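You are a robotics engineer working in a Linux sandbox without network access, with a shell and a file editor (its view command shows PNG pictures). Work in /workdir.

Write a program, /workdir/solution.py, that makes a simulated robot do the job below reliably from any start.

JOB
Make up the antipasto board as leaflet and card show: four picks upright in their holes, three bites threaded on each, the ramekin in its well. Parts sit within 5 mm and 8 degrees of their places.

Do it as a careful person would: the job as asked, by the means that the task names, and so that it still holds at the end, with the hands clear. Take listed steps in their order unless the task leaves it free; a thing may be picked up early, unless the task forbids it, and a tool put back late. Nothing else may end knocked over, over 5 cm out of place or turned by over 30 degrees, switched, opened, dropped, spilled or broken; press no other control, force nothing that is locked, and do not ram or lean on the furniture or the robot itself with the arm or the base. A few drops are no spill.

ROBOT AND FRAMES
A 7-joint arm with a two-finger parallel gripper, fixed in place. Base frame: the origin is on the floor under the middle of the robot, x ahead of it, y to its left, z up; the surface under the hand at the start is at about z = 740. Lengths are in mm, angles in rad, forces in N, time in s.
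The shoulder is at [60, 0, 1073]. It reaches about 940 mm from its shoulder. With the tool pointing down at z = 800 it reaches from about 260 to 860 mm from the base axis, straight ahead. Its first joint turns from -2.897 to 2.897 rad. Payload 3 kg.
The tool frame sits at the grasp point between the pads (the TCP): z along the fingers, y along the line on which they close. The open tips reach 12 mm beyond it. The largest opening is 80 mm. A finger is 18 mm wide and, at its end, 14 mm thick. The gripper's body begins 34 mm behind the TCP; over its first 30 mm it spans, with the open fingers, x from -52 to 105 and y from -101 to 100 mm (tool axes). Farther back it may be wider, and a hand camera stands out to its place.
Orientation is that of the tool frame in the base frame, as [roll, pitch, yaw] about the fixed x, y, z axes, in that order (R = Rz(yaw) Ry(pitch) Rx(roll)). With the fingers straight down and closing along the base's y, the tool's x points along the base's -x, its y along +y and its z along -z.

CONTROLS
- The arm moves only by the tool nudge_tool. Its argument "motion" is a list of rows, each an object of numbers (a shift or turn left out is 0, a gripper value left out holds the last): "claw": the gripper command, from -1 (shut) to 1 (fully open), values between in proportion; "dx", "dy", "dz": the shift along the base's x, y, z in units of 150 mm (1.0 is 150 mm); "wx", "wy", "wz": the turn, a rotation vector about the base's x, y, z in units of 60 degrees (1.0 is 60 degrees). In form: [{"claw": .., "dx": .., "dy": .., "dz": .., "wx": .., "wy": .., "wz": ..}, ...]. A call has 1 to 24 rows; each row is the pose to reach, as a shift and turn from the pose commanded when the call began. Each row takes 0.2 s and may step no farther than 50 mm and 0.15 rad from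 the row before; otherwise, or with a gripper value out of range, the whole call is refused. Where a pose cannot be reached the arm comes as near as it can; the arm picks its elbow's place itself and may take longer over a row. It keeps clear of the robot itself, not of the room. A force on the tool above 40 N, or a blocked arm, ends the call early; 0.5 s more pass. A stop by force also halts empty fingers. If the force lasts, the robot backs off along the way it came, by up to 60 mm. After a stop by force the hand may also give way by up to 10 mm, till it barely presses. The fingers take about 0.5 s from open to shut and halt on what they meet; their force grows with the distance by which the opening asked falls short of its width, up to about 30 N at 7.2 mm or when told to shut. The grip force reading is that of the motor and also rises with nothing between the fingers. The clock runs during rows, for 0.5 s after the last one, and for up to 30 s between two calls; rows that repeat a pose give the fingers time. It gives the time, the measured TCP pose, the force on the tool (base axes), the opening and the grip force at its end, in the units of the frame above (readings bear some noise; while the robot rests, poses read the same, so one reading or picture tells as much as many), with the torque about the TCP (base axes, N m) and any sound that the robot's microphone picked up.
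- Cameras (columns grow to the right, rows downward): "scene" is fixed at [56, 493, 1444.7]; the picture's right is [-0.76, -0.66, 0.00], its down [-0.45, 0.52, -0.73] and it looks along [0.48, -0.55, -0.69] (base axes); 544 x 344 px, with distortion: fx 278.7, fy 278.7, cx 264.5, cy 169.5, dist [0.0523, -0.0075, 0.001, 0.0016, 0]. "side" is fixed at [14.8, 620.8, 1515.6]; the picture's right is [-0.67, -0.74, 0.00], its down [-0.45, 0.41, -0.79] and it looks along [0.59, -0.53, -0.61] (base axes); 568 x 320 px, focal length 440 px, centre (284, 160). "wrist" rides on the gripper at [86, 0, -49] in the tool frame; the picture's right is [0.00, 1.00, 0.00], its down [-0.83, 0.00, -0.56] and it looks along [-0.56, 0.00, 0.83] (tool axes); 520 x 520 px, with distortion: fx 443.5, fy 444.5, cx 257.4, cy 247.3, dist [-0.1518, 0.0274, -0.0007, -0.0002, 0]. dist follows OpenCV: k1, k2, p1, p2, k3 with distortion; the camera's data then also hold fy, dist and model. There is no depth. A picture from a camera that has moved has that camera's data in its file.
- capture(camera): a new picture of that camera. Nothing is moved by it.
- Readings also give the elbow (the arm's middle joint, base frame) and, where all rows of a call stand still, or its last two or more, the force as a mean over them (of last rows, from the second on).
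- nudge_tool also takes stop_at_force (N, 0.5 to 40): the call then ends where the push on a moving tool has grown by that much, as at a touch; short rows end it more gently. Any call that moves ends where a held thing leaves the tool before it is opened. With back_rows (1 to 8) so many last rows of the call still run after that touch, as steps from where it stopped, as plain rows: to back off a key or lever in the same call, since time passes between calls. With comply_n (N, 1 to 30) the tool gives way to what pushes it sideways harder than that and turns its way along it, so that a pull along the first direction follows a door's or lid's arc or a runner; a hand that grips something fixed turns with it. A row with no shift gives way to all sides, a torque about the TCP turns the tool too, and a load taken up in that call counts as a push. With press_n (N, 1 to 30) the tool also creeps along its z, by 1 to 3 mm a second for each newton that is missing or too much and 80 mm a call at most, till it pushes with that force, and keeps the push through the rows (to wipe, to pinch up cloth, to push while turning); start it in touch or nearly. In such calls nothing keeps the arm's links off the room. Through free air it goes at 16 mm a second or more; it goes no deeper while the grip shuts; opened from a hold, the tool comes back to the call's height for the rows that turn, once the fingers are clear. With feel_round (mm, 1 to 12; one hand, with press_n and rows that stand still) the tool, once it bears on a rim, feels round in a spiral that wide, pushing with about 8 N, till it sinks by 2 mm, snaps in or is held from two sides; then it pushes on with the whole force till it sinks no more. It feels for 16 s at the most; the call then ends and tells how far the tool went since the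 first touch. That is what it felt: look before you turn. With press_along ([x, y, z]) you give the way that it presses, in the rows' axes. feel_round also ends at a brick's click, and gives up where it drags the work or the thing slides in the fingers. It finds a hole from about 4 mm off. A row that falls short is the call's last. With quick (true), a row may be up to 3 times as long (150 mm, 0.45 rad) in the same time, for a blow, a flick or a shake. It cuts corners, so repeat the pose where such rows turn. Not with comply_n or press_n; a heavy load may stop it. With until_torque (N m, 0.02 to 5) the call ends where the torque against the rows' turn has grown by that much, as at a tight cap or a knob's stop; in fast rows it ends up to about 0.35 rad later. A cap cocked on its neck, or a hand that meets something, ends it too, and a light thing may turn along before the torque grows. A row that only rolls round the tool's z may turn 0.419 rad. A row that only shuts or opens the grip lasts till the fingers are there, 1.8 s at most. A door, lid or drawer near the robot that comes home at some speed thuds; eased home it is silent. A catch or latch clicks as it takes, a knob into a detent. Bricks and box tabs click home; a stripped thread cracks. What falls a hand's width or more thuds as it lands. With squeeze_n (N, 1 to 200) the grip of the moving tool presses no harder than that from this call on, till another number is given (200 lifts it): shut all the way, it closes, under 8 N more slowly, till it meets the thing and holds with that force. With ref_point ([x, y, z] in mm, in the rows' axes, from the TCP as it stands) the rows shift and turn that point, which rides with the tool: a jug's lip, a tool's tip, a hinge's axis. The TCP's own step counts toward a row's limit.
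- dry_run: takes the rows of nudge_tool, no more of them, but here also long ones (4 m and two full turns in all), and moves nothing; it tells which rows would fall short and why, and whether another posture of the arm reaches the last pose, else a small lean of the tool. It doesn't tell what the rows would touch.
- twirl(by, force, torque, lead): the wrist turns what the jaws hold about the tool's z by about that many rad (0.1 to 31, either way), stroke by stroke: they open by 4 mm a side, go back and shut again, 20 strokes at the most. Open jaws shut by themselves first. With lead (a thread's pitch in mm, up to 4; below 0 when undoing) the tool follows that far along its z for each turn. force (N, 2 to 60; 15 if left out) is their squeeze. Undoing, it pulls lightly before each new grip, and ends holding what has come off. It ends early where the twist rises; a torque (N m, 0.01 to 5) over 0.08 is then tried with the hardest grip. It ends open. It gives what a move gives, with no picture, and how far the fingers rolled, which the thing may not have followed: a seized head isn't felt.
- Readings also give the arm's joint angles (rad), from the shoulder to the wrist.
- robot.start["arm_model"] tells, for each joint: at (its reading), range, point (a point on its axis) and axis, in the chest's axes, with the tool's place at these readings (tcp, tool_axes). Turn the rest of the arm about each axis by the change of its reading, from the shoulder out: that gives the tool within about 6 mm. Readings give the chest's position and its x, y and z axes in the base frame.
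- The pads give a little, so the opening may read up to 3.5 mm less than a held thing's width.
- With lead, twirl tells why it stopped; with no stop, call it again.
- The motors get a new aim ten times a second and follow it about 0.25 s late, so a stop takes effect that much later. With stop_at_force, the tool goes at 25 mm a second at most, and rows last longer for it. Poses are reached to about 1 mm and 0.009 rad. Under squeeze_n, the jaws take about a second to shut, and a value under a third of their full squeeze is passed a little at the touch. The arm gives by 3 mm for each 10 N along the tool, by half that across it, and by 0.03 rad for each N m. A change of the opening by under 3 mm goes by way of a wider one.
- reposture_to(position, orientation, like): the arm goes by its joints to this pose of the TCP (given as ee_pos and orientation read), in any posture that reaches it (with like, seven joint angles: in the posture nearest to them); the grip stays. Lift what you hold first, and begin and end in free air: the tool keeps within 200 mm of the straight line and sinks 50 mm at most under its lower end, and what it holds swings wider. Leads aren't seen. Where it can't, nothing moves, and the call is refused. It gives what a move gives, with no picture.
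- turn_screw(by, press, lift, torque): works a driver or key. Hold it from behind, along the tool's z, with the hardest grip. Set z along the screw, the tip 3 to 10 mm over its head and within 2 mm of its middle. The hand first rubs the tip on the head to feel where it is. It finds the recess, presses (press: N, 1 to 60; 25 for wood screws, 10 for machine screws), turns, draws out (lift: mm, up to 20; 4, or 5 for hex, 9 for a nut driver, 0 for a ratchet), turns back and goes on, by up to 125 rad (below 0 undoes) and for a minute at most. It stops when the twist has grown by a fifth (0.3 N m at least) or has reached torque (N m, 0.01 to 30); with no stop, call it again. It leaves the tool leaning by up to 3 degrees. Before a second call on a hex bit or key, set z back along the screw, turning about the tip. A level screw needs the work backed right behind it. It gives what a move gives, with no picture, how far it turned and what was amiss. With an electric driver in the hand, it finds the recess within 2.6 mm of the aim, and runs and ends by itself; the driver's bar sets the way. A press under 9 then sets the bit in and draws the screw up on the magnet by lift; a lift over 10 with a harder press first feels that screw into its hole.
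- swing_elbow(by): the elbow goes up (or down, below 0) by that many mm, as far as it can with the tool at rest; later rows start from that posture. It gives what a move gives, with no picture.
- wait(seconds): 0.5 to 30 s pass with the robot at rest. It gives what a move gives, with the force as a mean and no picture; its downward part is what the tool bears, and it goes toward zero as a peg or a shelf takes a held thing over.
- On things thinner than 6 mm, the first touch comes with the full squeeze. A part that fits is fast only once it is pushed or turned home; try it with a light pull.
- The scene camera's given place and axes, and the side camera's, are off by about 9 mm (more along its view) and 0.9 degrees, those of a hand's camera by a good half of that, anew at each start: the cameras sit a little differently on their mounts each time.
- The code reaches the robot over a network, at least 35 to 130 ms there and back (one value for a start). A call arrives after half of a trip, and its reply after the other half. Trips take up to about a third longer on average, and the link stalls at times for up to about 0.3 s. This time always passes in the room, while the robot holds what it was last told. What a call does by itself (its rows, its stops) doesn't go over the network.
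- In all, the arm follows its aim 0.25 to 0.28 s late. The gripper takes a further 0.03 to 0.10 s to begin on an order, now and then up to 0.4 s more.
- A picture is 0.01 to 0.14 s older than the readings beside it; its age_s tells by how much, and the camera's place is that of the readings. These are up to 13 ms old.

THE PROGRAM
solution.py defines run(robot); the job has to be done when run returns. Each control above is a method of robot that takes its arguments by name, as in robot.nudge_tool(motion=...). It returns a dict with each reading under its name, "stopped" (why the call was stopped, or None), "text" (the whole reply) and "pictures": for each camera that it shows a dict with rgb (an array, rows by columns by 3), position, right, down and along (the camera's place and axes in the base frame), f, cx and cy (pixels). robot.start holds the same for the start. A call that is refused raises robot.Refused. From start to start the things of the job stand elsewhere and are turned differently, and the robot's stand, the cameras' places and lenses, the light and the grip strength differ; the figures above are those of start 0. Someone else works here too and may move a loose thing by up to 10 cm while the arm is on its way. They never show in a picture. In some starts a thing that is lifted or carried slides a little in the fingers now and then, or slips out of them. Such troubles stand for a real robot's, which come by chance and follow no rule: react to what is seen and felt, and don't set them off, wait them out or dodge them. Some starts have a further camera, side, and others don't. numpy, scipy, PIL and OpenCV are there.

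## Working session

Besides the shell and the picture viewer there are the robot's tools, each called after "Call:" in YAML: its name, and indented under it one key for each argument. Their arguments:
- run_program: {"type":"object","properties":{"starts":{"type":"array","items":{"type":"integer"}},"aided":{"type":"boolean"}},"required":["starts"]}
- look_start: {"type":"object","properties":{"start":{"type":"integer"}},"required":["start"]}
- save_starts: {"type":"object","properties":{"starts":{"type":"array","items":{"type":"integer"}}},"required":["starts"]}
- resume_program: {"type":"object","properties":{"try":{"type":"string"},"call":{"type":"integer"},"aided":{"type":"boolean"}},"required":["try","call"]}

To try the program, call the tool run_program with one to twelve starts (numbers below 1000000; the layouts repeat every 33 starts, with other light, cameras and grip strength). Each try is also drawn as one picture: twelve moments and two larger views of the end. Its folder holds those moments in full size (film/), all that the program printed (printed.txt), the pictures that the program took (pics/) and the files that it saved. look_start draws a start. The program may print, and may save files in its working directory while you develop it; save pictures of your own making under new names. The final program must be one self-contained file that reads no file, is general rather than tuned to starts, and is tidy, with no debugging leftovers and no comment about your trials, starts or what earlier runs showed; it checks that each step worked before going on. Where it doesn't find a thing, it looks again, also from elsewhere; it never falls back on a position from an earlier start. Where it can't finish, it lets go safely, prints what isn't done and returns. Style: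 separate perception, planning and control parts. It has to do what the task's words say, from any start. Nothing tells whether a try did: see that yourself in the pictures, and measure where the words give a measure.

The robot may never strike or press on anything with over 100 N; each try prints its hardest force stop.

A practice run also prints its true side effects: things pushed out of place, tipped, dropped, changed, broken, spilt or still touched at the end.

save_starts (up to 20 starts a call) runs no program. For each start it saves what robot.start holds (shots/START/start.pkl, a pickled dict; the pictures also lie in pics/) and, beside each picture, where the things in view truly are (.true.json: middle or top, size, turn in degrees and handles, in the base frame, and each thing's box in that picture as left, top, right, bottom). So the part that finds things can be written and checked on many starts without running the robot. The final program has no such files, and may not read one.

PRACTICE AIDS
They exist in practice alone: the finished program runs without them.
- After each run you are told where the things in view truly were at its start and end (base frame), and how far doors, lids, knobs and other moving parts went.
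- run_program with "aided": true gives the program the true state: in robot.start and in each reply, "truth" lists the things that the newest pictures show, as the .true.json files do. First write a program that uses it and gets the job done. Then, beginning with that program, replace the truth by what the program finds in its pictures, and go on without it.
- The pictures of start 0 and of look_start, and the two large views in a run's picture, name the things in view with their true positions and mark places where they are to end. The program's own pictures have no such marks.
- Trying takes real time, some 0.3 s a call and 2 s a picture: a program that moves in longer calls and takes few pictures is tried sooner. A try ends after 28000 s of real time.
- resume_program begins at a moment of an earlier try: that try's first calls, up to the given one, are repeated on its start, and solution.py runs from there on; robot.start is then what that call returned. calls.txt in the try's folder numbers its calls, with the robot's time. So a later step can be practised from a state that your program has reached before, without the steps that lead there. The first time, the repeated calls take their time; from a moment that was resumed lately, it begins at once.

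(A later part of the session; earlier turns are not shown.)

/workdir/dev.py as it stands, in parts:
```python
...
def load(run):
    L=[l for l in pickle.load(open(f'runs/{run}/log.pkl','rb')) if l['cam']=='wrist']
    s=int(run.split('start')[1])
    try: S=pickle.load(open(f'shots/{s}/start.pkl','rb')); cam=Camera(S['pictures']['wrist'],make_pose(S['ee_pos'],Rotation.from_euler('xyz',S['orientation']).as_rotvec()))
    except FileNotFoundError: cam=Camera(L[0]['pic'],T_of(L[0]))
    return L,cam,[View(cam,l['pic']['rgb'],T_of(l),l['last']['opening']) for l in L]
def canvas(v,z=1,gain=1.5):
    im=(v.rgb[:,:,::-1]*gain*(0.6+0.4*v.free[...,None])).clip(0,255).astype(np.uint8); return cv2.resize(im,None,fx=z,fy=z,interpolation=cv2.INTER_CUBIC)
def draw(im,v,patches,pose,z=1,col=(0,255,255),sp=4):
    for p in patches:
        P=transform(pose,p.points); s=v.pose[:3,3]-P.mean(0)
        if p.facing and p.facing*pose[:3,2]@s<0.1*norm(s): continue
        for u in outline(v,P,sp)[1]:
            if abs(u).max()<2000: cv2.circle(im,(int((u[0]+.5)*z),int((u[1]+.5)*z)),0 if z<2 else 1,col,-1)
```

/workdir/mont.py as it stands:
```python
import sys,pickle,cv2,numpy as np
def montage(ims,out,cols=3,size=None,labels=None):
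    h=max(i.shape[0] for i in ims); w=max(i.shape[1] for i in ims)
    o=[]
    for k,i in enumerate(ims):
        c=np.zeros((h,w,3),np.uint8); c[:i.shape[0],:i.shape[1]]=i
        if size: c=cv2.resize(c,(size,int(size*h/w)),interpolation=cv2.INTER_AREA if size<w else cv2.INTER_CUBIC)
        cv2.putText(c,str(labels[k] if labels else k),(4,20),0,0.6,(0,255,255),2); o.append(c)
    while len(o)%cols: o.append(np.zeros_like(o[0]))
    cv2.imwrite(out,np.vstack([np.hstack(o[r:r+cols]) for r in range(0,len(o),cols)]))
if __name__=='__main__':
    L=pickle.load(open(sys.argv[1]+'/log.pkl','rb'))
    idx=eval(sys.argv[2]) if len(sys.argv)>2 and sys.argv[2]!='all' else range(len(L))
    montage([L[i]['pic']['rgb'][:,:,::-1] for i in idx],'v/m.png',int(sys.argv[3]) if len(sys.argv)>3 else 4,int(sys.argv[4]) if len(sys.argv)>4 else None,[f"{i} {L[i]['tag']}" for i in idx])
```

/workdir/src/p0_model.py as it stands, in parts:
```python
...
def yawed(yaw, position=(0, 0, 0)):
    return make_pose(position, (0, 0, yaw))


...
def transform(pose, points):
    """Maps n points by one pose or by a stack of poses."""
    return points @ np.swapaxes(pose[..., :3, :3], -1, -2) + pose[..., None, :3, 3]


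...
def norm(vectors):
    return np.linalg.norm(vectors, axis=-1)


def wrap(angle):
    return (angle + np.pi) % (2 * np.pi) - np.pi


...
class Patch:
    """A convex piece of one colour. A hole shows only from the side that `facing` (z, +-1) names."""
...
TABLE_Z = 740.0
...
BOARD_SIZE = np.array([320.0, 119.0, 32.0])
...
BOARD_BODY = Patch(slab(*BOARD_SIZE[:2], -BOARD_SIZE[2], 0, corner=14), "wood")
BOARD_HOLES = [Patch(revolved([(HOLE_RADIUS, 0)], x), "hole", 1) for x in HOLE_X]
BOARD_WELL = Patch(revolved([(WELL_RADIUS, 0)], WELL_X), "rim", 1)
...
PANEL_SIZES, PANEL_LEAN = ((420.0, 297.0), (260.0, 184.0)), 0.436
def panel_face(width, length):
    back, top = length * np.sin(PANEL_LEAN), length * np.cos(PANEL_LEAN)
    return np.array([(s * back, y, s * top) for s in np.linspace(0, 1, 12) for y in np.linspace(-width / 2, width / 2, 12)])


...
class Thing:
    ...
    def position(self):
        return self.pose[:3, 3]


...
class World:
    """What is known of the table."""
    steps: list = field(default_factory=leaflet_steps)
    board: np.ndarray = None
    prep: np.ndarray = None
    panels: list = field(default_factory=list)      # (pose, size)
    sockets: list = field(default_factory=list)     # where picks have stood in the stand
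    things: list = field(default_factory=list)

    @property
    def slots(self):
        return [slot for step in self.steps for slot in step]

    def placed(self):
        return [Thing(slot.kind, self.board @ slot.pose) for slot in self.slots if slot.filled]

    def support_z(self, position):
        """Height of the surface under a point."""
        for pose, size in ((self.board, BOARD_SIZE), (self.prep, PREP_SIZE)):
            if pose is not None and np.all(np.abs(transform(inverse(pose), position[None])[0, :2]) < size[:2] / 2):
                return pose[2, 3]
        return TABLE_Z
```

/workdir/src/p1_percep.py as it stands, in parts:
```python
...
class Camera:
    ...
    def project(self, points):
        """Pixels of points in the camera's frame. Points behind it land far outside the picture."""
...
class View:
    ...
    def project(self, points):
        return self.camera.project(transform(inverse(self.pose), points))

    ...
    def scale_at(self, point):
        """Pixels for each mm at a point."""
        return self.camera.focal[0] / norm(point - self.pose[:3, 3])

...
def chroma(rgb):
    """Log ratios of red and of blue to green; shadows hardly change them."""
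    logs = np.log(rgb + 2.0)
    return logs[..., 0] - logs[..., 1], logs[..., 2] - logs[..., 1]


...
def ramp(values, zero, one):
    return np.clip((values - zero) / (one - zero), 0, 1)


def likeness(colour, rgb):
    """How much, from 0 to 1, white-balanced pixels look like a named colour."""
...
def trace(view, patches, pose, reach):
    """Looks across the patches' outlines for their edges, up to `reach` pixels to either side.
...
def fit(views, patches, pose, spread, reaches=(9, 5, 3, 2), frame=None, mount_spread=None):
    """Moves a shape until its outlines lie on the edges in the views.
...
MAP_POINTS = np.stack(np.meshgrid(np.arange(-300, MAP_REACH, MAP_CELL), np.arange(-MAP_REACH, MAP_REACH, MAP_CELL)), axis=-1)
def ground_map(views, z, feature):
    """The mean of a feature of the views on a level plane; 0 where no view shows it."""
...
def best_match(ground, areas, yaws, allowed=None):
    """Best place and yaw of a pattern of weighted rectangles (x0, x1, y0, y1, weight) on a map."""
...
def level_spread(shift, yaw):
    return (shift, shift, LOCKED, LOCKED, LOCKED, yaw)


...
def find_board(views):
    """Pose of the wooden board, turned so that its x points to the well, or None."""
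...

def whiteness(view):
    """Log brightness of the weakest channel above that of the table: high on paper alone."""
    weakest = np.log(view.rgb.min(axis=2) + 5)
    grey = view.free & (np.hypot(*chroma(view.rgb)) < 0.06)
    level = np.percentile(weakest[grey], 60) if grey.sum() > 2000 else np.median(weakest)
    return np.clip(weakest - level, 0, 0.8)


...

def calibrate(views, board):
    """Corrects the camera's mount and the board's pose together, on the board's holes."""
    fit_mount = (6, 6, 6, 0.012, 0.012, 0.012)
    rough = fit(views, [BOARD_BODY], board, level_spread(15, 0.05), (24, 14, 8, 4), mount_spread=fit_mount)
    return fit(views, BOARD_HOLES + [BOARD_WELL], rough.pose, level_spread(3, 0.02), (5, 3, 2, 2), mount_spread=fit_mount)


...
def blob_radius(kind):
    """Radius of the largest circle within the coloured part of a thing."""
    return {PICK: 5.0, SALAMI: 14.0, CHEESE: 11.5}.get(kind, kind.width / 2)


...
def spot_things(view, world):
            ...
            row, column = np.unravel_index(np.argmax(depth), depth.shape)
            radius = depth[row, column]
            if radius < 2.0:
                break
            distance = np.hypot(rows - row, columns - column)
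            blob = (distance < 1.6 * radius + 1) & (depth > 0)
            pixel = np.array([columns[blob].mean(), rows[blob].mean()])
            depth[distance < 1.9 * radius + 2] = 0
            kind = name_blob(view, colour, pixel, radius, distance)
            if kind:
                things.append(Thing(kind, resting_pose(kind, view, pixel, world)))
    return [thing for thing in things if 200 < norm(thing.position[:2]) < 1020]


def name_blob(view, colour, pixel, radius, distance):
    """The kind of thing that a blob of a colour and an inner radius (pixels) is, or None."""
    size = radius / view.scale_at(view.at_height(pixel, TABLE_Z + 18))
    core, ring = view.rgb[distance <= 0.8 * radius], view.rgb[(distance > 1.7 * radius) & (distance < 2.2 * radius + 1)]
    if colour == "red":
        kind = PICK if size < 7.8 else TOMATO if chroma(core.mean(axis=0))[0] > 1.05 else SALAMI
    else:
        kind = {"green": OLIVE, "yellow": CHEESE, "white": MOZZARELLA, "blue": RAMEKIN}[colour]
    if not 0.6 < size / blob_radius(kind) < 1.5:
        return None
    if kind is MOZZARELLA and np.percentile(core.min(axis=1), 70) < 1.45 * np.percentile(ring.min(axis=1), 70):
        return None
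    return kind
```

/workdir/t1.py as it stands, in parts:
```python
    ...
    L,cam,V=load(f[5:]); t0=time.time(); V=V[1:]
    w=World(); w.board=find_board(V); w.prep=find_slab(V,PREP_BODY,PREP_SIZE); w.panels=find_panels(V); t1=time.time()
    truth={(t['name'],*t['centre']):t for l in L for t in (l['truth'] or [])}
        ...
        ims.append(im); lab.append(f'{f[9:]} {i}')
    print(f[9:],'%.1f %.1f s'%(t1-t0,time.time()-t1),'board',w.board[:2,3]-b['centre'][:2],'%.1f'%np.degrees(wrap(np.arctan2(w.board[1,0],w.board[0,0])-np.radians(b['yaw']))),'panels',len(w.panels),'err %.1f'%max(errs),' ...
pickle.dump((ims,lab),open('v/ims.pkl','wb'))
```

```bash
cd /workdir && sed -i "s/l\['last'\]\['opening'\]/l['last'].get('opening',80)/" dev.py && python3 t1.py
```

```text
start0 10.8 2.4 s board [-4.78 -4.95] -1.2 panels 2 err 15.5 missed [] fp [(0, 'cheese', [799.0, -324.0]), (0, 'salami', [585.0, -689.0]), (0, 'pick', [570.0, -574.0]), (0, 'pick', [569.0, -615.0]), (0, 'pick', [575.0, -734.0]), (0, 'pick', [573.0, -782.0]), (0, 'pick', [561.0, -550.0]), (0, 'pick', [563.0, -591.0]), (0, 'pick', [558.0, -791.0]), (0, 'pick', [554.0, -722.0]), (0, 'pick', [555.0, -736.0]), (1, 'olive', [799.0, -114.0]), (1, 'olive', [545.0, 100.0]), (1, 'cheese', [807.0, -324.0]), (1, 'pick', [630.0, -551.0]), (1, 'pick', [611.0, -535.0]), (1, 'pick', [861.0, -216.0]), (1, 'pick', [630.0, -525.0]), (1, 'pick', [612.0, -552.0]), (1, 'pick', [851.0, -166.0]), (1, 'pick', [870.0, -264.0]), (1, 'pick', [880.0, -313.0]), (2, 'olive', [806.0, -112.0]), (2, 'pick', [599.0, 376.0]), (2, 'pick', [592.0, -198.0]), (2, 'ramekin', [776.0, 473.0]), (4, 'salami', [250.0, 629.0]), (4, 'salami', [283.0, 629.0]), (4, 'salami', [56.0, 625.0]), (4, 'salami', [182.0, 626.0]), (4, 'salami', [217.0, 628.0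]), (4, 'salami', [149.0, 627.0]), (4, 'pick', [104.0, 611.0]), (4, 'pick', [129.0, 599.0]), (4, 'pick', [87.0, 617.0]), (4, 'pick', [204.0, 596.0]), (4, 'pick', [89.0, 598.0])]
start11 10.5 2.5 s board [-1.96  6.17] -0.4 panels 2 err 10.5 missed [] fp [(0, 'salami', [571.0, -599.0]), (0, 'salami', [570.0, -697.0]), (0, 'salami', [572.0, -649.0]), (0, 'salami', [571.0, -755.0]), (0, 'salami', [567.0, -802.0]), (0, 'salami', [560.0, -836.0]), (0, 'pick', [294.0, -633.0]), (0, 'pick', [307.0, -731.0]), (0, 'pick', [300.0, -683.0]), (0, 'pick', [290.0, -590.0]), (0, 'pick', [568.0, -529.0]), (0, 'pick', [594.0, -581.0]), (0, 'pick', [304.0, -747.0]), (0, 'pick', [642.0, -636.0]), (0, 'pick', [569.0, -811.0]), (0, 'pick', [553.0, -843.0]), (1, 'cheese', [553.0, -80.0]), (1, 'pick', [599.0, -530.0]), (1, 'pick', [613.0, -523.0]), (1, 'pick', [660.0, -548.0]), (1, 'pick', [814.0, -255.0]), (1, 'pick', [612.0, -551.0]), (1, 'pick', [640.0, -521.0]), (1, 'pick', [669.0, -563.0]), (1, 'mozzarella', [828.0, -522.0]), (2, 'olive', [632.0, 248.0]), (2, 'olive', [420.0, -184.0]), (2, 'cheese', [549.0, -75.0]), (2, 'pick', [818.0, -197.0]), (2, 'pick', [826.0, -148.0]), (2, 'pick', [832.0, -98.0]), (3, 'olive', [627.0, 251.0]), (3, 'pick', [479.0, 353.0]), (4, 'salami', [108.0, 636.0]), (4, 'salami', [199.0, 637.0]), (4, 'salami', [157.0, 637.0]), (4, 'salami', [135.0, 637.0]), (4, 'salami', [233.0, 637.0]), (4, 'salami', [49.0, 634.0]), (4, 'pick', [82.0, 609.0]), (4, 'pick', [476.0, 349.0]), (4, 'pick', [85.0, 632.0]), (4, 'pick', [664.0, 692.0]), (4, 'pick', [705.0, 729.0])]
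start12 11.9 3.2 s board [ 1.87 -6.83] -0.9 panels 2 err 14.9 missed [] fp [(0, 'olive', [279.0, -786.0]), (0, 'cheese', [331.0, -484.0]), (0, 'pick', [-80.0, -891.0]), (0, 'pick', [5.0, -814.0]), (0, 'pick', [-58.0, -863.0]), (0, 'pick', [31.0, -799.0]), (0, 'pick', [-16.0, -825.0]), (0, 'pick', [-183.0, -642.0]), (0, 'pick', [487.0, -707.0]), (0, 'pick', [29.0, -782.0]), (0, 'pick', [-2.0, -836.0]), (0, 'pick', [-38.0, -873.0]), (0, 'pick', [-53.0, -885.0]), (0, 'pick', [47.0, -823.0]), (0, 'pick', [44.0, -842.0]), (0, 'pick', [51.0, -913.0]), (1, 'olive', [285.0, -789.0]), (1, 'cheese', [335.0, -487.0]), (1, 'pick', [498.0, -710.0]), (1, 'pick', [416.0, -839.0]), (1, 'pick', [471.0, -753.0]), (1, 'pick', [444.0, -796.0]), (2, 'pick', [481.0, -614.0]), (2, 'ramekin', [625.0, -4.0]), (3, 'salami', [602.0, 264.0]), (3, 'salami', [630.0, 238.0]), (3, 'pick', [624.0, 203.0]), (3, 'pick', [871.0, -220.0]), (4, 'salami', [559.0, 386.0]), (4, 'salami', [478.0, 466.0]), (4, 'salami', [591.0, 355.0]), (4, 'salami', [453.0, 492.0]), (4, 'salami', [615.0, 333.0]), (4, 'salami', [505.0, 438.0]), (4, 'pick', [646.0, 270.0]), (4, 'pick', [538.0, 398.0]), (4, 'pick', [426.0, 484.0]), (4, 'pick', [622.0, 291.0]), (4, 'pick', [436.0, 495.0]), (4, 'pick', [607.0, 302.0]), (4, 'pick', [626.0, 306.0]), (4, 'pick', [649.0, 288.0])]
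start17 12.1 1.9 s board [-3.38 -6.32] 0.0 panels 2 err 9.5 missed [] fp [(0, 'olive', [523.0, -243.0]), (0, 'salami', [597.0, -812.0]), (0, 'salami', [602.0, -696.0]), (0, 'salami', [601.0, -608.0]), (0, 'salami', [597.0, -739.0]), (0, 'salami', [602.0, -768.0]), (0, 'pick', [588.0, -554.0]), (0, 'pick', [571.0, -632.0]), (1, 'olive', [524.0, -243.0]), (1, 'cheese', [821.0, -118.0]), (1, 'salami', [650.0, -575.0]), (1, 'pick', [637.0, -524.0]), (1, 'pick', [650.0, -525.0]), (1, 'pick', [953.0, -121.0]), (1, 'pick', [940.0, -169.0]), (1, 'pick', [929.0, -218.0]), (1, 'pick', [915.0, -267.0]), (2, 'cheese', [809.0, -118.0]), (2, 'pick', [952.0, -116.0]), (3, 'pick', [330.0, 535.0]), (4, 'salami', [91.0, 631.0]), (4, 'salami', [127.0, 630.0]), (4, 'salami', [245.0, 629.0]), (4, 'salami', [209.0, 630.0]), (4, 'salami', [162.0, 631.0]), (4, 'salami', [58.0, 633.0]), (4, 'pick', [292.0, 602.0]), (4, 'pick', [305.0, 597.0]), (4, 'pick', [306.0, 623.0]), (4, 'mozzarella', [313.0, 494.0])]
start2 11.8 2.1 s board [-1.76 -6.39] -1.3 panels 2 err 14.4 missed [] fp [(0, 'cheese', [515.0, -319.0]), (0, 'salami', [563.0, -830.0]), (0, 'salami', [566.0, -663.0]), (0, 'salami', [564.0, -706.0]), (0, 'salami', [569.0, -764.0]), (0, 'pick', [561.0, -716.0]), (0, 'pick', [532.0, -710.0]), (0, 'pick', [547.0, -851.0]), (0, 'pick', [619.0, -674.0]), (0, 'pick', [668.0, -729.0]), (0, 'pick', [700.0, -733.0]), (1, 'olive', [707.0, -324.0]), (1, 'cheese', [517.0, -323.0]), (1, 'pick', [869.0, -266.0]), (1, 'pick', [864.0, -316.0]), (1, 'pick', [859.0, -367.0]), (1, 'pick', [855.0, -418.0]), (4, 'salami', [264.0, 575.0]), (4, 'salami', [155.0, 575.0]), (4, 'salami', [203.0, 576.0]), (4, 'salami', [180.0, 575.0]), (4, 'salami', [232.0, 572.0]), (4, 'pick', [288.0, 549.0]), (4, 'pick', [113.0, 549.0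]), (4, 'pick', [141.0, 543.0]), (4, 'pick', [660.0, 381.0])]
start20 11.3 2.1 s board [ 3.94 -1.58] -0.5 panels 2 err 13.3 missed [] fp [(0, 'salami', [964.0, -148.0]), (0, 'pick', [828.0, -38.0]), (0, 'pick', [858.0, -80.0]), (0, 'pick', [962.0, -164.0]), (0, 'pick', [875.0, -71.0]), (0, 'pick', [870.0, -97.0]), (0, 'pick', [848.0, -55.0]), (0, 'pick', [890.0, -85.0]), (0, 'pick', [878.0, -19.0]), (0, 'pick', [956.0, -185.0]), (1, 'pick', [854.0, 16.0]), (1, 'pick', [849.0, 30.0]), (1, 'pick', [769.0, 494.0]), (1, 'pick', [808.0, 460.0]), (1, 'pick', [837.0, 10.0]), (1, 'pick', [847.0, 427.0]), (1, 'pick', [886.0, 394.0]), (4, 'salami', [-324.0, 506.0]), (4, 'salami', [-250.0, 581.0]), (4, 'salami', [-299.0, 528.0]), (4, 'salami', [-223.0, 609.0]), (4, 'salami', [-346.0, 482.0]), (4, 'salami', [-287.0, 547.0]), (4, 'pick', [-261.0, 549.0]), (4, 'pick', [-348.0, 450.0]), (4, 'pick', [-350.0, 435.0])]
start28 10.9 2.1 s board [-11.79  -0.47] -0.3 panels 2 err 15.1 missed [] fp [(0, 'cheese', [438.0, -258.0]), (0, 'salami', [555.0, -644.0]), (0, 'salami', [557.0, -691.0]), (0, 'salami', [556.0, -846.0]), (0, 'pick', [546.0, -724.0]), (0, 'pick', [559.0, -581.0]), (0, 'pick', [421.0, -105.0]), (0, 'pick', [537.0, -743.0]), (0, 'pick', [534.0, -574.0]), (0, 'pick', [532.0, -760.0]), (0, 'pick', [527.0, -709.0]), (0, 'pick', [549.0, -771.0]), (0, 'pick', [278.0, -567.0]), (0, 'pick', [279.0, -763.0]), (0, 'pick', [541.0, -589.0]), (0, 'pick', [551.0, -695.0]), (0, 'pick', [279.0, -780.0]), (0, 'pick', [601.0, -631.0]), (0, 'pick', [651.0, -673.0]), (0, 'pick', [528.0, -846.0]), (0, 'mozzarella', [301.0, -822.0]), (1, 'olive', [715.0, -238.0]), (1, 'cheese', [432.0, -261.0]), (1, 'pick', [601.0, -569.0]), (1, 'pick', [817.0, -171.0]), (1, 'pick', [585.0, -563.0]), (1, 'mozzarella',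 [654.0, -617.0]), (2, 'olive', [702.0, -238.0]), (2, 'pick', [815.0, -174.0]), (2, 'pick', [809.0, -224.0]), (4, 'salami', [180.0, 606.0]), (4, 'salami', [124.0, 607.0]), (4, 'salami', [90.0, 607.0]), (4, 'salami', [67.0, 605.0]), (4, 'salami', [220.0, 606.0]), (4, 'pick', [155.0, 584.0]), (4, 'pick', [609.0, 377.0]), (4, 'pick', [627.0, 412.0]), (4, 'pick', [661.0, 498.0]), (4, 'ramekin', [671.0, 497.0])]
start30 10.5 2.0 s board [ 0.75 -0.82] -0.1 panels 2 err 5.0 missed [('cocktail pick', 616.0, 604.0, 812.0)] fp [(0, 'salami', [608.0, -576.0]), (0, 'pick', [587.0, -506.0]), (0, 'pick', [601.0, -589.0]), (0, 'pick', [586.0, -595.0]), (0, 'pick', [582.0, -465.0]), (0, 'pick', [604.0, -522.0]), (0, 'pick', [590.0, -493.0]), (0, 'pick', [599.0, -493.0]), (0, 'pick', [580.0, -620.0]), (0, 'pick', [597.0, -617.0]), (0, 'pick', [838.0, -141.0]), (0, 'pick', [584.0, -653.0]), (0, 'mozzarella', [642.0, -547.0]), (1, 'olive', [662.0, 280.0]), (1, 'cheese', [616.0, 98.0]), (1, 'pick', [815.0, -39.0]), (1, 'pick', [828.0, -89.0]), (1, 'pick', [839.0, -138.0]), (1, 'pick', [802.0, 10.0]), (2, 'olive', [660.0, 277.0]), (2, 'cheese', [614.0, 96.0]), (3, 'salami', [145.0, 660.0]), (3, 'salami', [201.0, 660.0]), (3, 'salami', [237.0, 661.0]), (3, 'pick', [176.0, 653.0]), (3, 'pick', [177.0, 624.0]), (3, 'pick', [728.0, 405.0]), (4, 'salami', [52.0, 691.0]), (4, 'salami', [-27.0, 692.0]), (4, 'salami', [145.0, 690.0]), (4, 'salami', [-106.0, 693.0]), (4, 'salami', [11.0, 694.0]), (4, 'salami', [-68.0, 693.0]), (4, 'salami', [183.0, 687.0]), (4, 'salami', [107.0, 694.0]), (4, 'salami', [208.0, 696.0]), (4, 'salami', [-139.0, 687.0]), (4, 'salami', [-161.0, 688.0]), (4, 'pick', [86.0, 673.0]), (4, 'pick', [-179.0, 680.0]), (4, 'pick', [-161.0, 660.0]), (4, 'pick', [-175.0, 659.0])]
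start4 11.5 2.2 s board [-5.68  3.32] -0.0 panels 2 err 15.5 missed [('mozzarella ball', 362.0, -105.0, 752.0)] fp [(0, 'cheese', [442.0, -155.0]), (0, 'salami', [601.0, -617.0]), (0, 'pick', [579.0, -513.0]), (0, 'pick', [576.0, -540.0]), (0, 'pick', [590.0, -554.0]), (0, 'pick', [587.0, -568.0]), (0, 'pick', [744.0, -672.0]), (0, 'pick', [800.0, -132.0]), (0, 'pick', [793.0, -182.0]), (0, 'pick', [569.0, -571.0]), (0, 'pick', [594.0, -539.0]), (0, 'pick', [674.0, -601.0]), (0, 'mozzarella', [581.0, -647.0]), (1, 'olive', [642.0, 52.0]), (1, 'cheese', [442.0, -153.0]), (1, 'pick', [795.0, -176.0]), (1, 'pick', [803.0, -127.0]), (1, 'pick', [810.0, -77.0]), (1, 'pick', [819.0, -28.0]), (2, 'olive', [641.0, 52.0]), (2, 'pick', [809.0, -73.0]), (2, 'pick', [816.0, -24.0]), (3, 'salami', [229.0, 614.0]), (4, 'salami', [165.0, 663.0]), (4, 'salami', [-69.0, 660.0]), (4, 'salami', [-12.0, 661.0]), (4, 'salami', [127.0, 662.0]), (4, 'salami', [91.0, 662.0]), (4, 'salami', [62.0, 660.0]), (4, 'salami', [211.0, 666.0]), (4, 'salami', [39.0, 661.0]), (4, 'salami', [-39.0, 661.0]), (4, 'ramekin', [499.0, 471.0])]
start6 10.9 2.3 s board [1.88 5.52] 0.7 panels 2 err 15.6 missed [] fp [(0, 'olive', [713.0, 377.0]), (0, 'salami', [866.0, 16.0]), (0, 'salami', [831.0, 48.0]), (0, 'salami', [940.0, -60.0]), (0, 'salami', [908.0, -29.0]), (0, 'salami', [977.0, -101.0]), (0, 'pick', [764.0, 88.0]), (0, 'pick', [770.0, 105.0]), (0, 'pick', [844.0, -243.0]), (0, 'pick', [913.0, 75.0]), (0, 'pick', [835.0, -258.0]), (0, 'pick', [832.0, -249.0]), (0, 'pick', [870.0, -5.0]), (0, 'pick', [984.0, -103.0]), (0, 'pick', [998.0, -91.0]), (0, 'pick', [1008.0, 88.0]), (1, 'olive', [714.0, 377.0]), (1, 'cheese', [536.0, 604.0]), (1, 'salami', [829.0, 107.0]), (1, 'salami', [801.0, 130.0]), (1, 'pick',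 [754.0, 141.0]), (1, 'pick', [662.0, 566.0]), (1, 'pick', [703.0, 535.0]), (1, 'pick', [745.0, 504.0]), (1, 'pick', [785.0, 472.0]), (1, 'mozzarella', [871.0, 123.0]), (2, 'cheese', [538.0, 607.0]), (3, 'salami', [-210.0, 643.0]), (3, 'pick', [-171.0, 631.0]), (3, 'pick', [-217.0, 588.0]), (3, 'pick', [-216.0, 624.0]), (4, 'salami', [-296.0, 636.0]), (4, 'salami', [-375.0, 560.0]), (4, 'pick', [-376.0, 506.0]), (4, 'pick', [-377.0, 523.0]), (4, 'pick', [-340.0, 561.0]), (4, 'pick', [-482.0, 429.0]), (4, 'pick', [-404.0, 481.0]), (4, 'pick', [-391.0, 489.0]), (4, 'pick', [-390.0, 503.0]), (4, 'pick', [-408.0, 508.0])]
start7 10.8 1.9 s board [-0.54 -1.81] 0.4 panels 2 err 6.7 missed [('green olive', 379.0, -70.0, 752.0)] fp [(0, 'salami', [578.0, -692.0]), (0, 'salami', [578.0, -642.0]), (0, 'pick', [557.0, -564.0]), (0, 'salami', [578.0, -783.0]), (0, 'pick', [568.0, -588.0]), (0, 'salami', [576.0, -823.0]), (0, 'pick', [553.0, -718.0]), (0, 'pick', [572.0, -723.0]), (0, 'pick', [820.0, -268.0]), (0, 'pick', [815.0, -318.0]), (1, 'olive', [498.0, 53.0]), (1, 'cheese', [758.0, -128.0]), (1, 'pick', [837.0, -164.0]), (1, 'pick', [831.0, -214.0]), (1, 'pick', [826.0, -264.0]), (1, 'pick', [654.0, -528.0]), (1, 'pick', [820.0, -313.0]), (2, 'olive', [499.0, 56.0]), (2, 'cheese', [760.0, -125.0]), (2, 'pick', [837.0, -158.0]), (3, 'olive', [501.0, 60.0]), (4, 'salami', [172.0, 637.0]), (4, 'salami', [206.0, 637.0]), (4, 'salami', [55.0, 637.0]), (4, 'salami', [130.0, 636.0]), (4, 'salami', [100.0, 633.0]), (4, 'pick', [85.0, 606.0]), (4, 'pick', [83.0, 630.0]), (4, 'pick', [234.0, 608.0])]
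start9 10.4 2.0 s board [ 3.06 -1.42] -0.2 panels 2 err 12.9 missed [] fp [(0, 'cheese', [806.0, 171.0]), (0, 'pick', [866.0, -43.0]), (0, 'pick', [881.0, -76.0]), (0, 'pick', [912.0, -125.0]), (0, 'pick', [926.0, -83.0]), (0, 'pick', [941.0, -154.0]), (0, 'pick', [947.0, -113.0]), (0, 'pick', [980.0, -266.0]), (0, 'pick', [980.0, -157.0]), (0, 'pick', [1001.0, -156.0]), (0, 'pick', [869.0, -126.0]), (0, 'pick', [904.0, -134.0]), (0, 'pick', [959.0, -145.0]), (0, 'pick', [965.0, -222.0]), (0, 'pick', [977.0, -218.0]), (0, 'pick', [977.0, -186.0]), (1, 'olive', [700.0, 481.0]), (1, 'cheese', [808.0, 175.0]), (2, 'olive', [699.0, 482.0]), (2, 'pick', [420.0, 764.0]), (3, 'salami', [-140.0, 584.0]), (3, 'salami', [-117.0, 596.0]), (3, 'pick', [-127.0, 546.0]), (4, 'salami', [-333.0, 471.0]), (4, 'salami', [-375.0, 430.0]), (4, 'salami', [-279.0, 524.0]), (4, 'salami', [-183.0, 624.0]), (4, 'salami', [-207.0, 600.0]), (4, 'salami', [-225.0, 573.0]), (4, 'pick', [-294.0, 480.0]), (4, 'pick', [-361.0, 400.0]), (4, 'pick', [-264.0, 534.0]), (4, 'pick', [-345.0, 444.0]), (4, 'pick', [-231.0, 529.0]), (4, 'pick', [-223.0, 538.0]), (4, 'pick', [-247.0, 530.0]), (4, 'mozzarella', [-167.0, 582.0])]
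```

```bash
cd /workdir && cat > sh.py <<'E'
import pickle,sys
from mont import montage
ims,lab=pickle.load(open('v/ims.pkl','rb'))
idx=eval(sys.argv[1]) if sys.argv[1]!='all' else range(len(ims))
idx=[i for i in idx if i<len(ims)]
montage([ims[i] for i in idx],'v/m.png',int(sys.argv[2]),int(sys.argv[3]) if len(sys.argv)>3 else None,[lab[i] for i in idx])
E
python3 sh.py "[1,2,6,7,41,42]" 3
```

```text
(no output)
```

View /workdir/v/m.png

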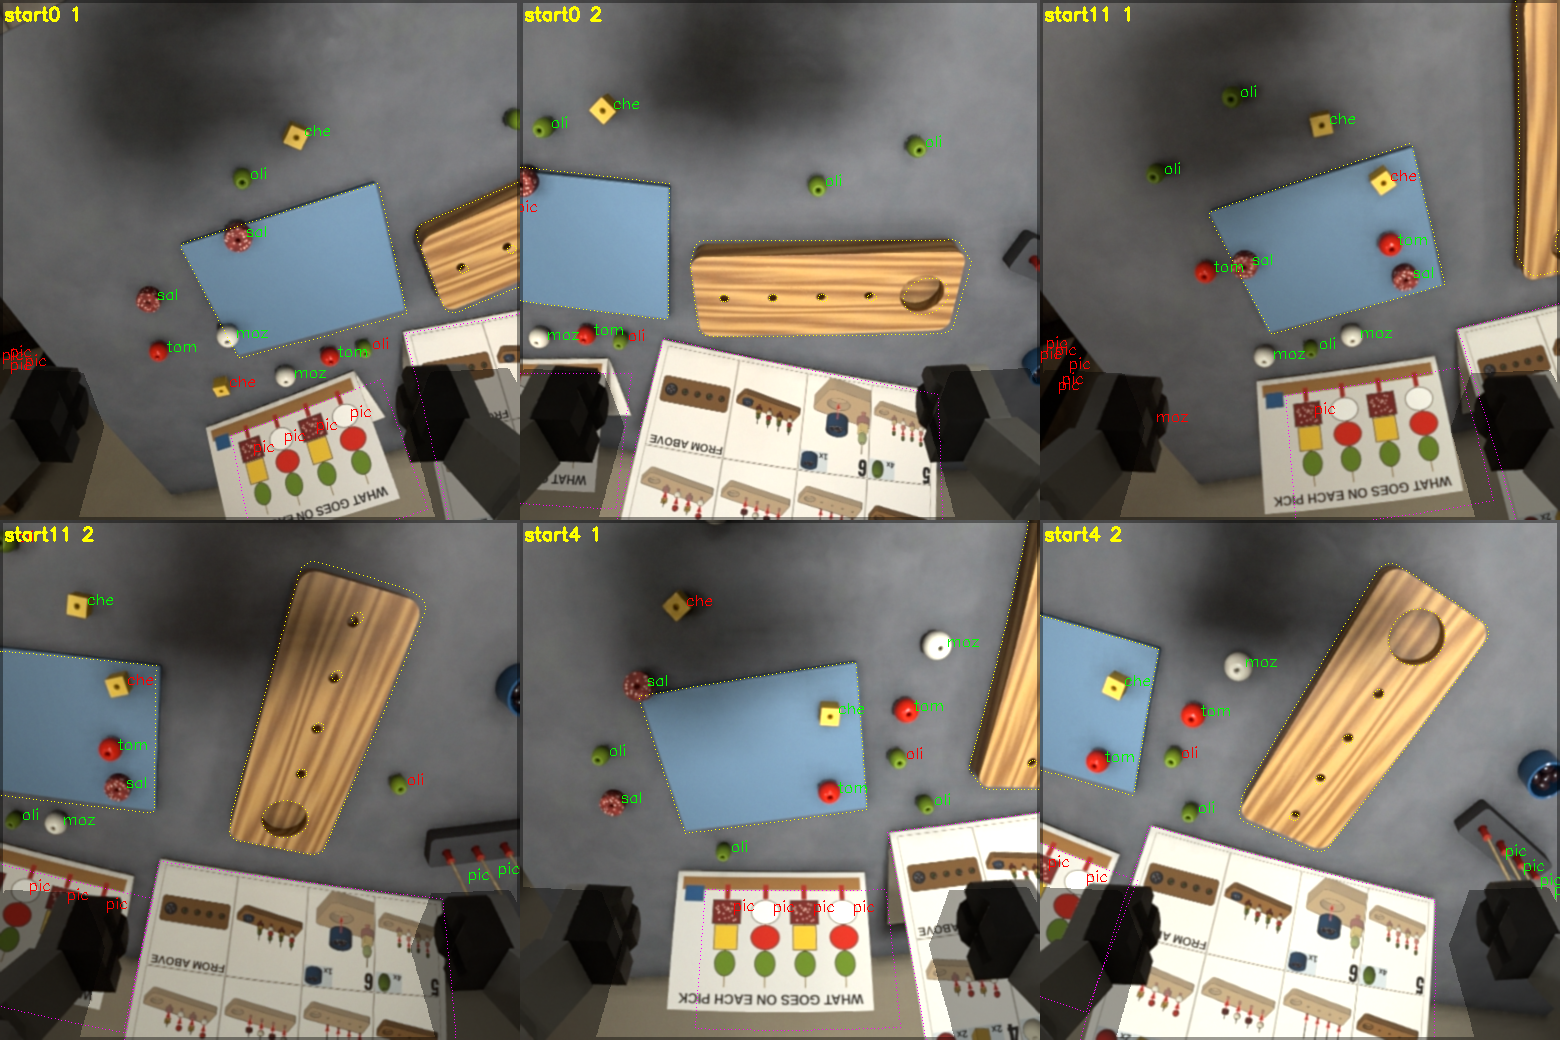

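```bash
cd /workdir && python3 - <<'E'
import re
s=open('src/p1_percep.py').read()
a=s.index('def whiteness(view)'); b=s.index('def calibrate(')
s=s[:a]+'''def greyness(rgb):
    return ramp(np.hypot(*chroma(rgb)), 0.11, 0.06)


def paperness(view):
    """High on paper, whose weakest channel outshines the table, and on the brown that is printed on it."""
    weakest = np.log(view.rgb.min(axis=2) + 5)
    grey = view.free & (greyness(view.rgb) > 0.9)
    level = np.percentile(weakest[grey], 60) if grey.sum() > 2000 else np.median(weakest)
    return np.maximum(np.clip(weakest - level, 0, 0.8), 0.4 * likeness("wood", view.rgb))


def find_table(views):
    """Outline of the grey table top, joined to the robot's base."""
    grey = ndimage.binary_opening(ground_map(views, TABLE_Z, lambda view: greyness(view.rgb)) > 0.7, iterations=4)
    labels, count = ndimage.label(grey)
    sizes = ndimage.sum(grey, labels, range(count + 1))
    points = np.vstack([MAP_POINTS[sizes[labels] > 0.2 * sizes.max()], [(0, 0)]])
    return cv2.convexHull(points.astype(np.float32))


def find_panels(views, board):
    """Leaflet and card, found by the straight foot of their front faces."""
    def local(pose):
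        return (MAP_POINTS - pose[:2, 3]) @ pose[:2, :2]

    ground = ground_map(views, TABLE_Z, paperness)
    ground[np.all(np.abs(local(board)) < BOARD_SIZE[:2] / 2 + 25, axis=-1) & (ground < 0.45)] = 0
    bearing = np.arctan2(MAP_POINTS[..., 1], MAP_POINTS[..., 0])
    panels = []
    for size in PANEL_SIZES:
        y = size[0] / 2
        areas = [(0, 10, -y, y, 0.7), (10, 110, -y, y, 0.9), (-20, -3, -y, y, -1.2),
                 (0, 16, y + 4, y + 28, -0.2), (0, 16, -y - 28, -y - 4, -0.2)]
        score, place, yaw = best_match(ground, areas, np.arange(-1.6, 1.9, 0.05), lambda a: np.abs(wrap(bearing - a)) < 0.9)
        if score > 0.2:
            face = Patch(panel_face(*size), "white")
            pose = fit(views, [face], yawed(yaw, (*place, TABLE_Z)), level_spread(8, 0.04), (6, 4, 3)).pose
            panels.append((pose, size))
            ground[(local(pose)[..., 0] > -10) & (np.abs(local(pose)[..., 1]) < y + 5)] = 0
    return panels


'''+s[b:]
s=s.replace('''            kind = name_blob(view, colour, pixel, radius, distance)
''','''            whole = view.free[distance < 1.3 * radius + 1].all()
            kind = whole and name_blob(view, colour, pixel, radius, distance)
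''')
s=s.replace('''    return [thing for thing in things if 200 < norm(thing.position[:2]) < 1020]''','''    return [thing for thing in things if cv2.pointPolygonTest(world.table, tuple(thing.position[:2]), True) > -15]''')
s=s.replace('''    if not 0.6 < size / blob_radius(kind) < 1.5:
        return None
''','''    if not 0.6 < size / blob_radius(kind) < 1.5 or np.mean(likeness("red", ring) > 0.5) > 0.4 or core.max() < 20:
        return None
''')
open('src/p1_percep.py','w').write(s)
s=open('src/p0_model.py').read()
s=s.replace("    board: np.ndarray = None\n","    table: np.ndarray = None                        # outline\n    board: np.ndarray = None\n")
open('src/p0_model.py','w').write(s)
s=open('t1.py').read()
s=s.replace("w.panels=find_panels(V)","w.panels=find_panels(V,w.board); w.table=find_table(V)").replace("'fp',fp)","'fp',[(i,k[:3]) for i,k,p in fp if k not in ('olive','cheese')])")
open('t1.py','w').write(s)
E
python3 t1.py
cat > t2.py <<'E'
from dev import *
L,cam,V=load('005_start14'); print(len(V),[l['p'].round() for l in L],cam.mount[:3,3])
b=find_board(V); print(b[:3,3]); t0=time.time()
f=calibrate(V,b); print(time.time()-t0,f.pose[:3,3],f.share,f.tried,cam.mount[:3,3])
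def radial(p,name):
    E=[(v,trace(v,[p],f.pose,4)) for v in V]; out=[]
    for v,e in E:
        if not len(e): continue
        r=((e[:,3:5]-v.project(transform(f.pose,e[:,:3])))*e[:,5:7]).sum(1)/np.array([v.scale_at(x) for x in transform(f.pose,e[:,:3])])
        out.append(np.column_stack([e[:,:3],r,e[:,7]]))
    o=np.concatenate(out); o=o[o[:,4]>.5]; return o
for i,p in enumerate(BOARD_HOLES+[BOARD_WELL]):
    o=radial(p,i); d=o[:,:2]-p.points[:,:2].mean(0); d/=norm(d)[:,None]; print(i,len(o),np.linalg.lstsq(np.column_stack([d,np.ones(len(d))]),o[:,3],rcond=None)[0],o[:,3].std())
o=radial(BOARD_BODY,'')
for nm,m in dict(xp=o[:,0]>159.9,xm=o[:,0]<-159.9,yp=o[:,1]>59.4,ym=o[:,1]<-59.4).items():
    for z in (0,-32): k=m&(abs(o[:,2]-z)<1); print(nm,z,k.sum(),np.median(o[k,3]).round(2) if k.any() else '',end='; ')
ims=[]
for v in V: im=canvas(v,2,1.3); draw(im,v,[BOARD_BODY,BOARD_WELL]+BOARD_HOLES,f.pose,2); ims.append(im)
montage(ims[:4],'v/m.png',2,800)
E
python3 t2.py
```

```text
start0 12.2 2.3 s board [-4.78 -4.95] -1.2 panels 2 err 15.5 missed [] fp []
start11 11.9 1.9 s board [-1.96  6.17] -0.4 panels 2 err 9.5 missed [] fp [(3, 'pic'), (4, 'pic')]
start12 10.6 1.9 s board [ 1.87 -6.83] -0.9 panels 2 err 14.9 missed [] fp [(3, 'pic')]
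start17 9.8 1.5 s board [-3.38 -6.32] 0.0 panels 2 err 9.5 missed [] fp [(4, 'moz')]
start2 10.1 1.5 s board [-1.76 -6.39] -1.3 panels 2 err 10.9 missed [] fp []
start20 9.3 1.7 s board [ 3.94 -1.58] -0.5 panels 2 err 11.4 missed [] fp []
start28 10.6 1.8 s board [-11.79  -0.47] -0.3 panels 2 err 15.1 missed [] fp [(4, 'pic'), (4, 'pic'), (4, 'ram')]
start30 10.1 1.5 s board [ 0.75 -0.82] -0.1 panels 2 err 4.8 missed [('cocktail pick', 616.0, 604.0, 812.0)] fp [(3, 'pic')]
start4 10.5 1.4 s board [-5.68  3.32] -0.0 panels 2 err 15.5 missed [('mozzarella ball', 362.0, -105.0, 752.0)] fp []
start6 9.2 1.6 s board [1.88 5.52] 0.7 panels 2 err 15.6 missed [('cocktail pick', -54.0, 788.0, 812.0)] fp []
start7 9.0 1.5 s board [-0.54 -1.81] 0.4 panels 2 err 6.7 missed [('green olive', 379.0, -70.0, 752.0)] fp []
start9 9.2 1.9 s board [ 3.06 -1.42] -0.2 panels 2 err 11.9 missed [] fp [(4, 'moz')]
14 [array([ 425.,  117., 1070.]), array([519., 116., 930.]), array([575., 216., 996.]), array([ 598.,  138., 1012.]), array([ 529.,  116., 1011.]), array([530., 115., 882.]), array([ 571.,  110., 1014.]), array([ 592.,  129., 1013.]), array([ 572.,  149., 1013.]), array([571.,  29., 993.]), array([572., 247., 856.]), array([572., 247., 856.]), array([572., 247., 856.]), array([572., 247., 856.])] [ 85.7    0.19 -49.1 ]
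[565.52 120.12 772.  ]
0.7714588642120361 [569.18 116.36 772.  ] 0.6880139908049175 3133 [ 93.64  -2.22 -50.07]
0 196 [ 0.44 -0.2  -0.01] 0.6316553167264403
1 227 [ 0.41 -0.06  0.07] 0.4951798363992585
2 225 [ 0.3  -0.03  0.22] 0.5331612524337509
3 401 [0.22 0.02 0.38] 0.43231006092205976
4 1673 [-0.29 -0.14  0.24] 0.4653763128660105
xp 0 368 0.2; xp -32 4 -2.72; xm 0 194 -0.09; xm -32 0 ; yp 0 1110 0.37; yp -32 208 -0.64; ym 0 1239 0.39; ym -32 49 -2.49; 
```

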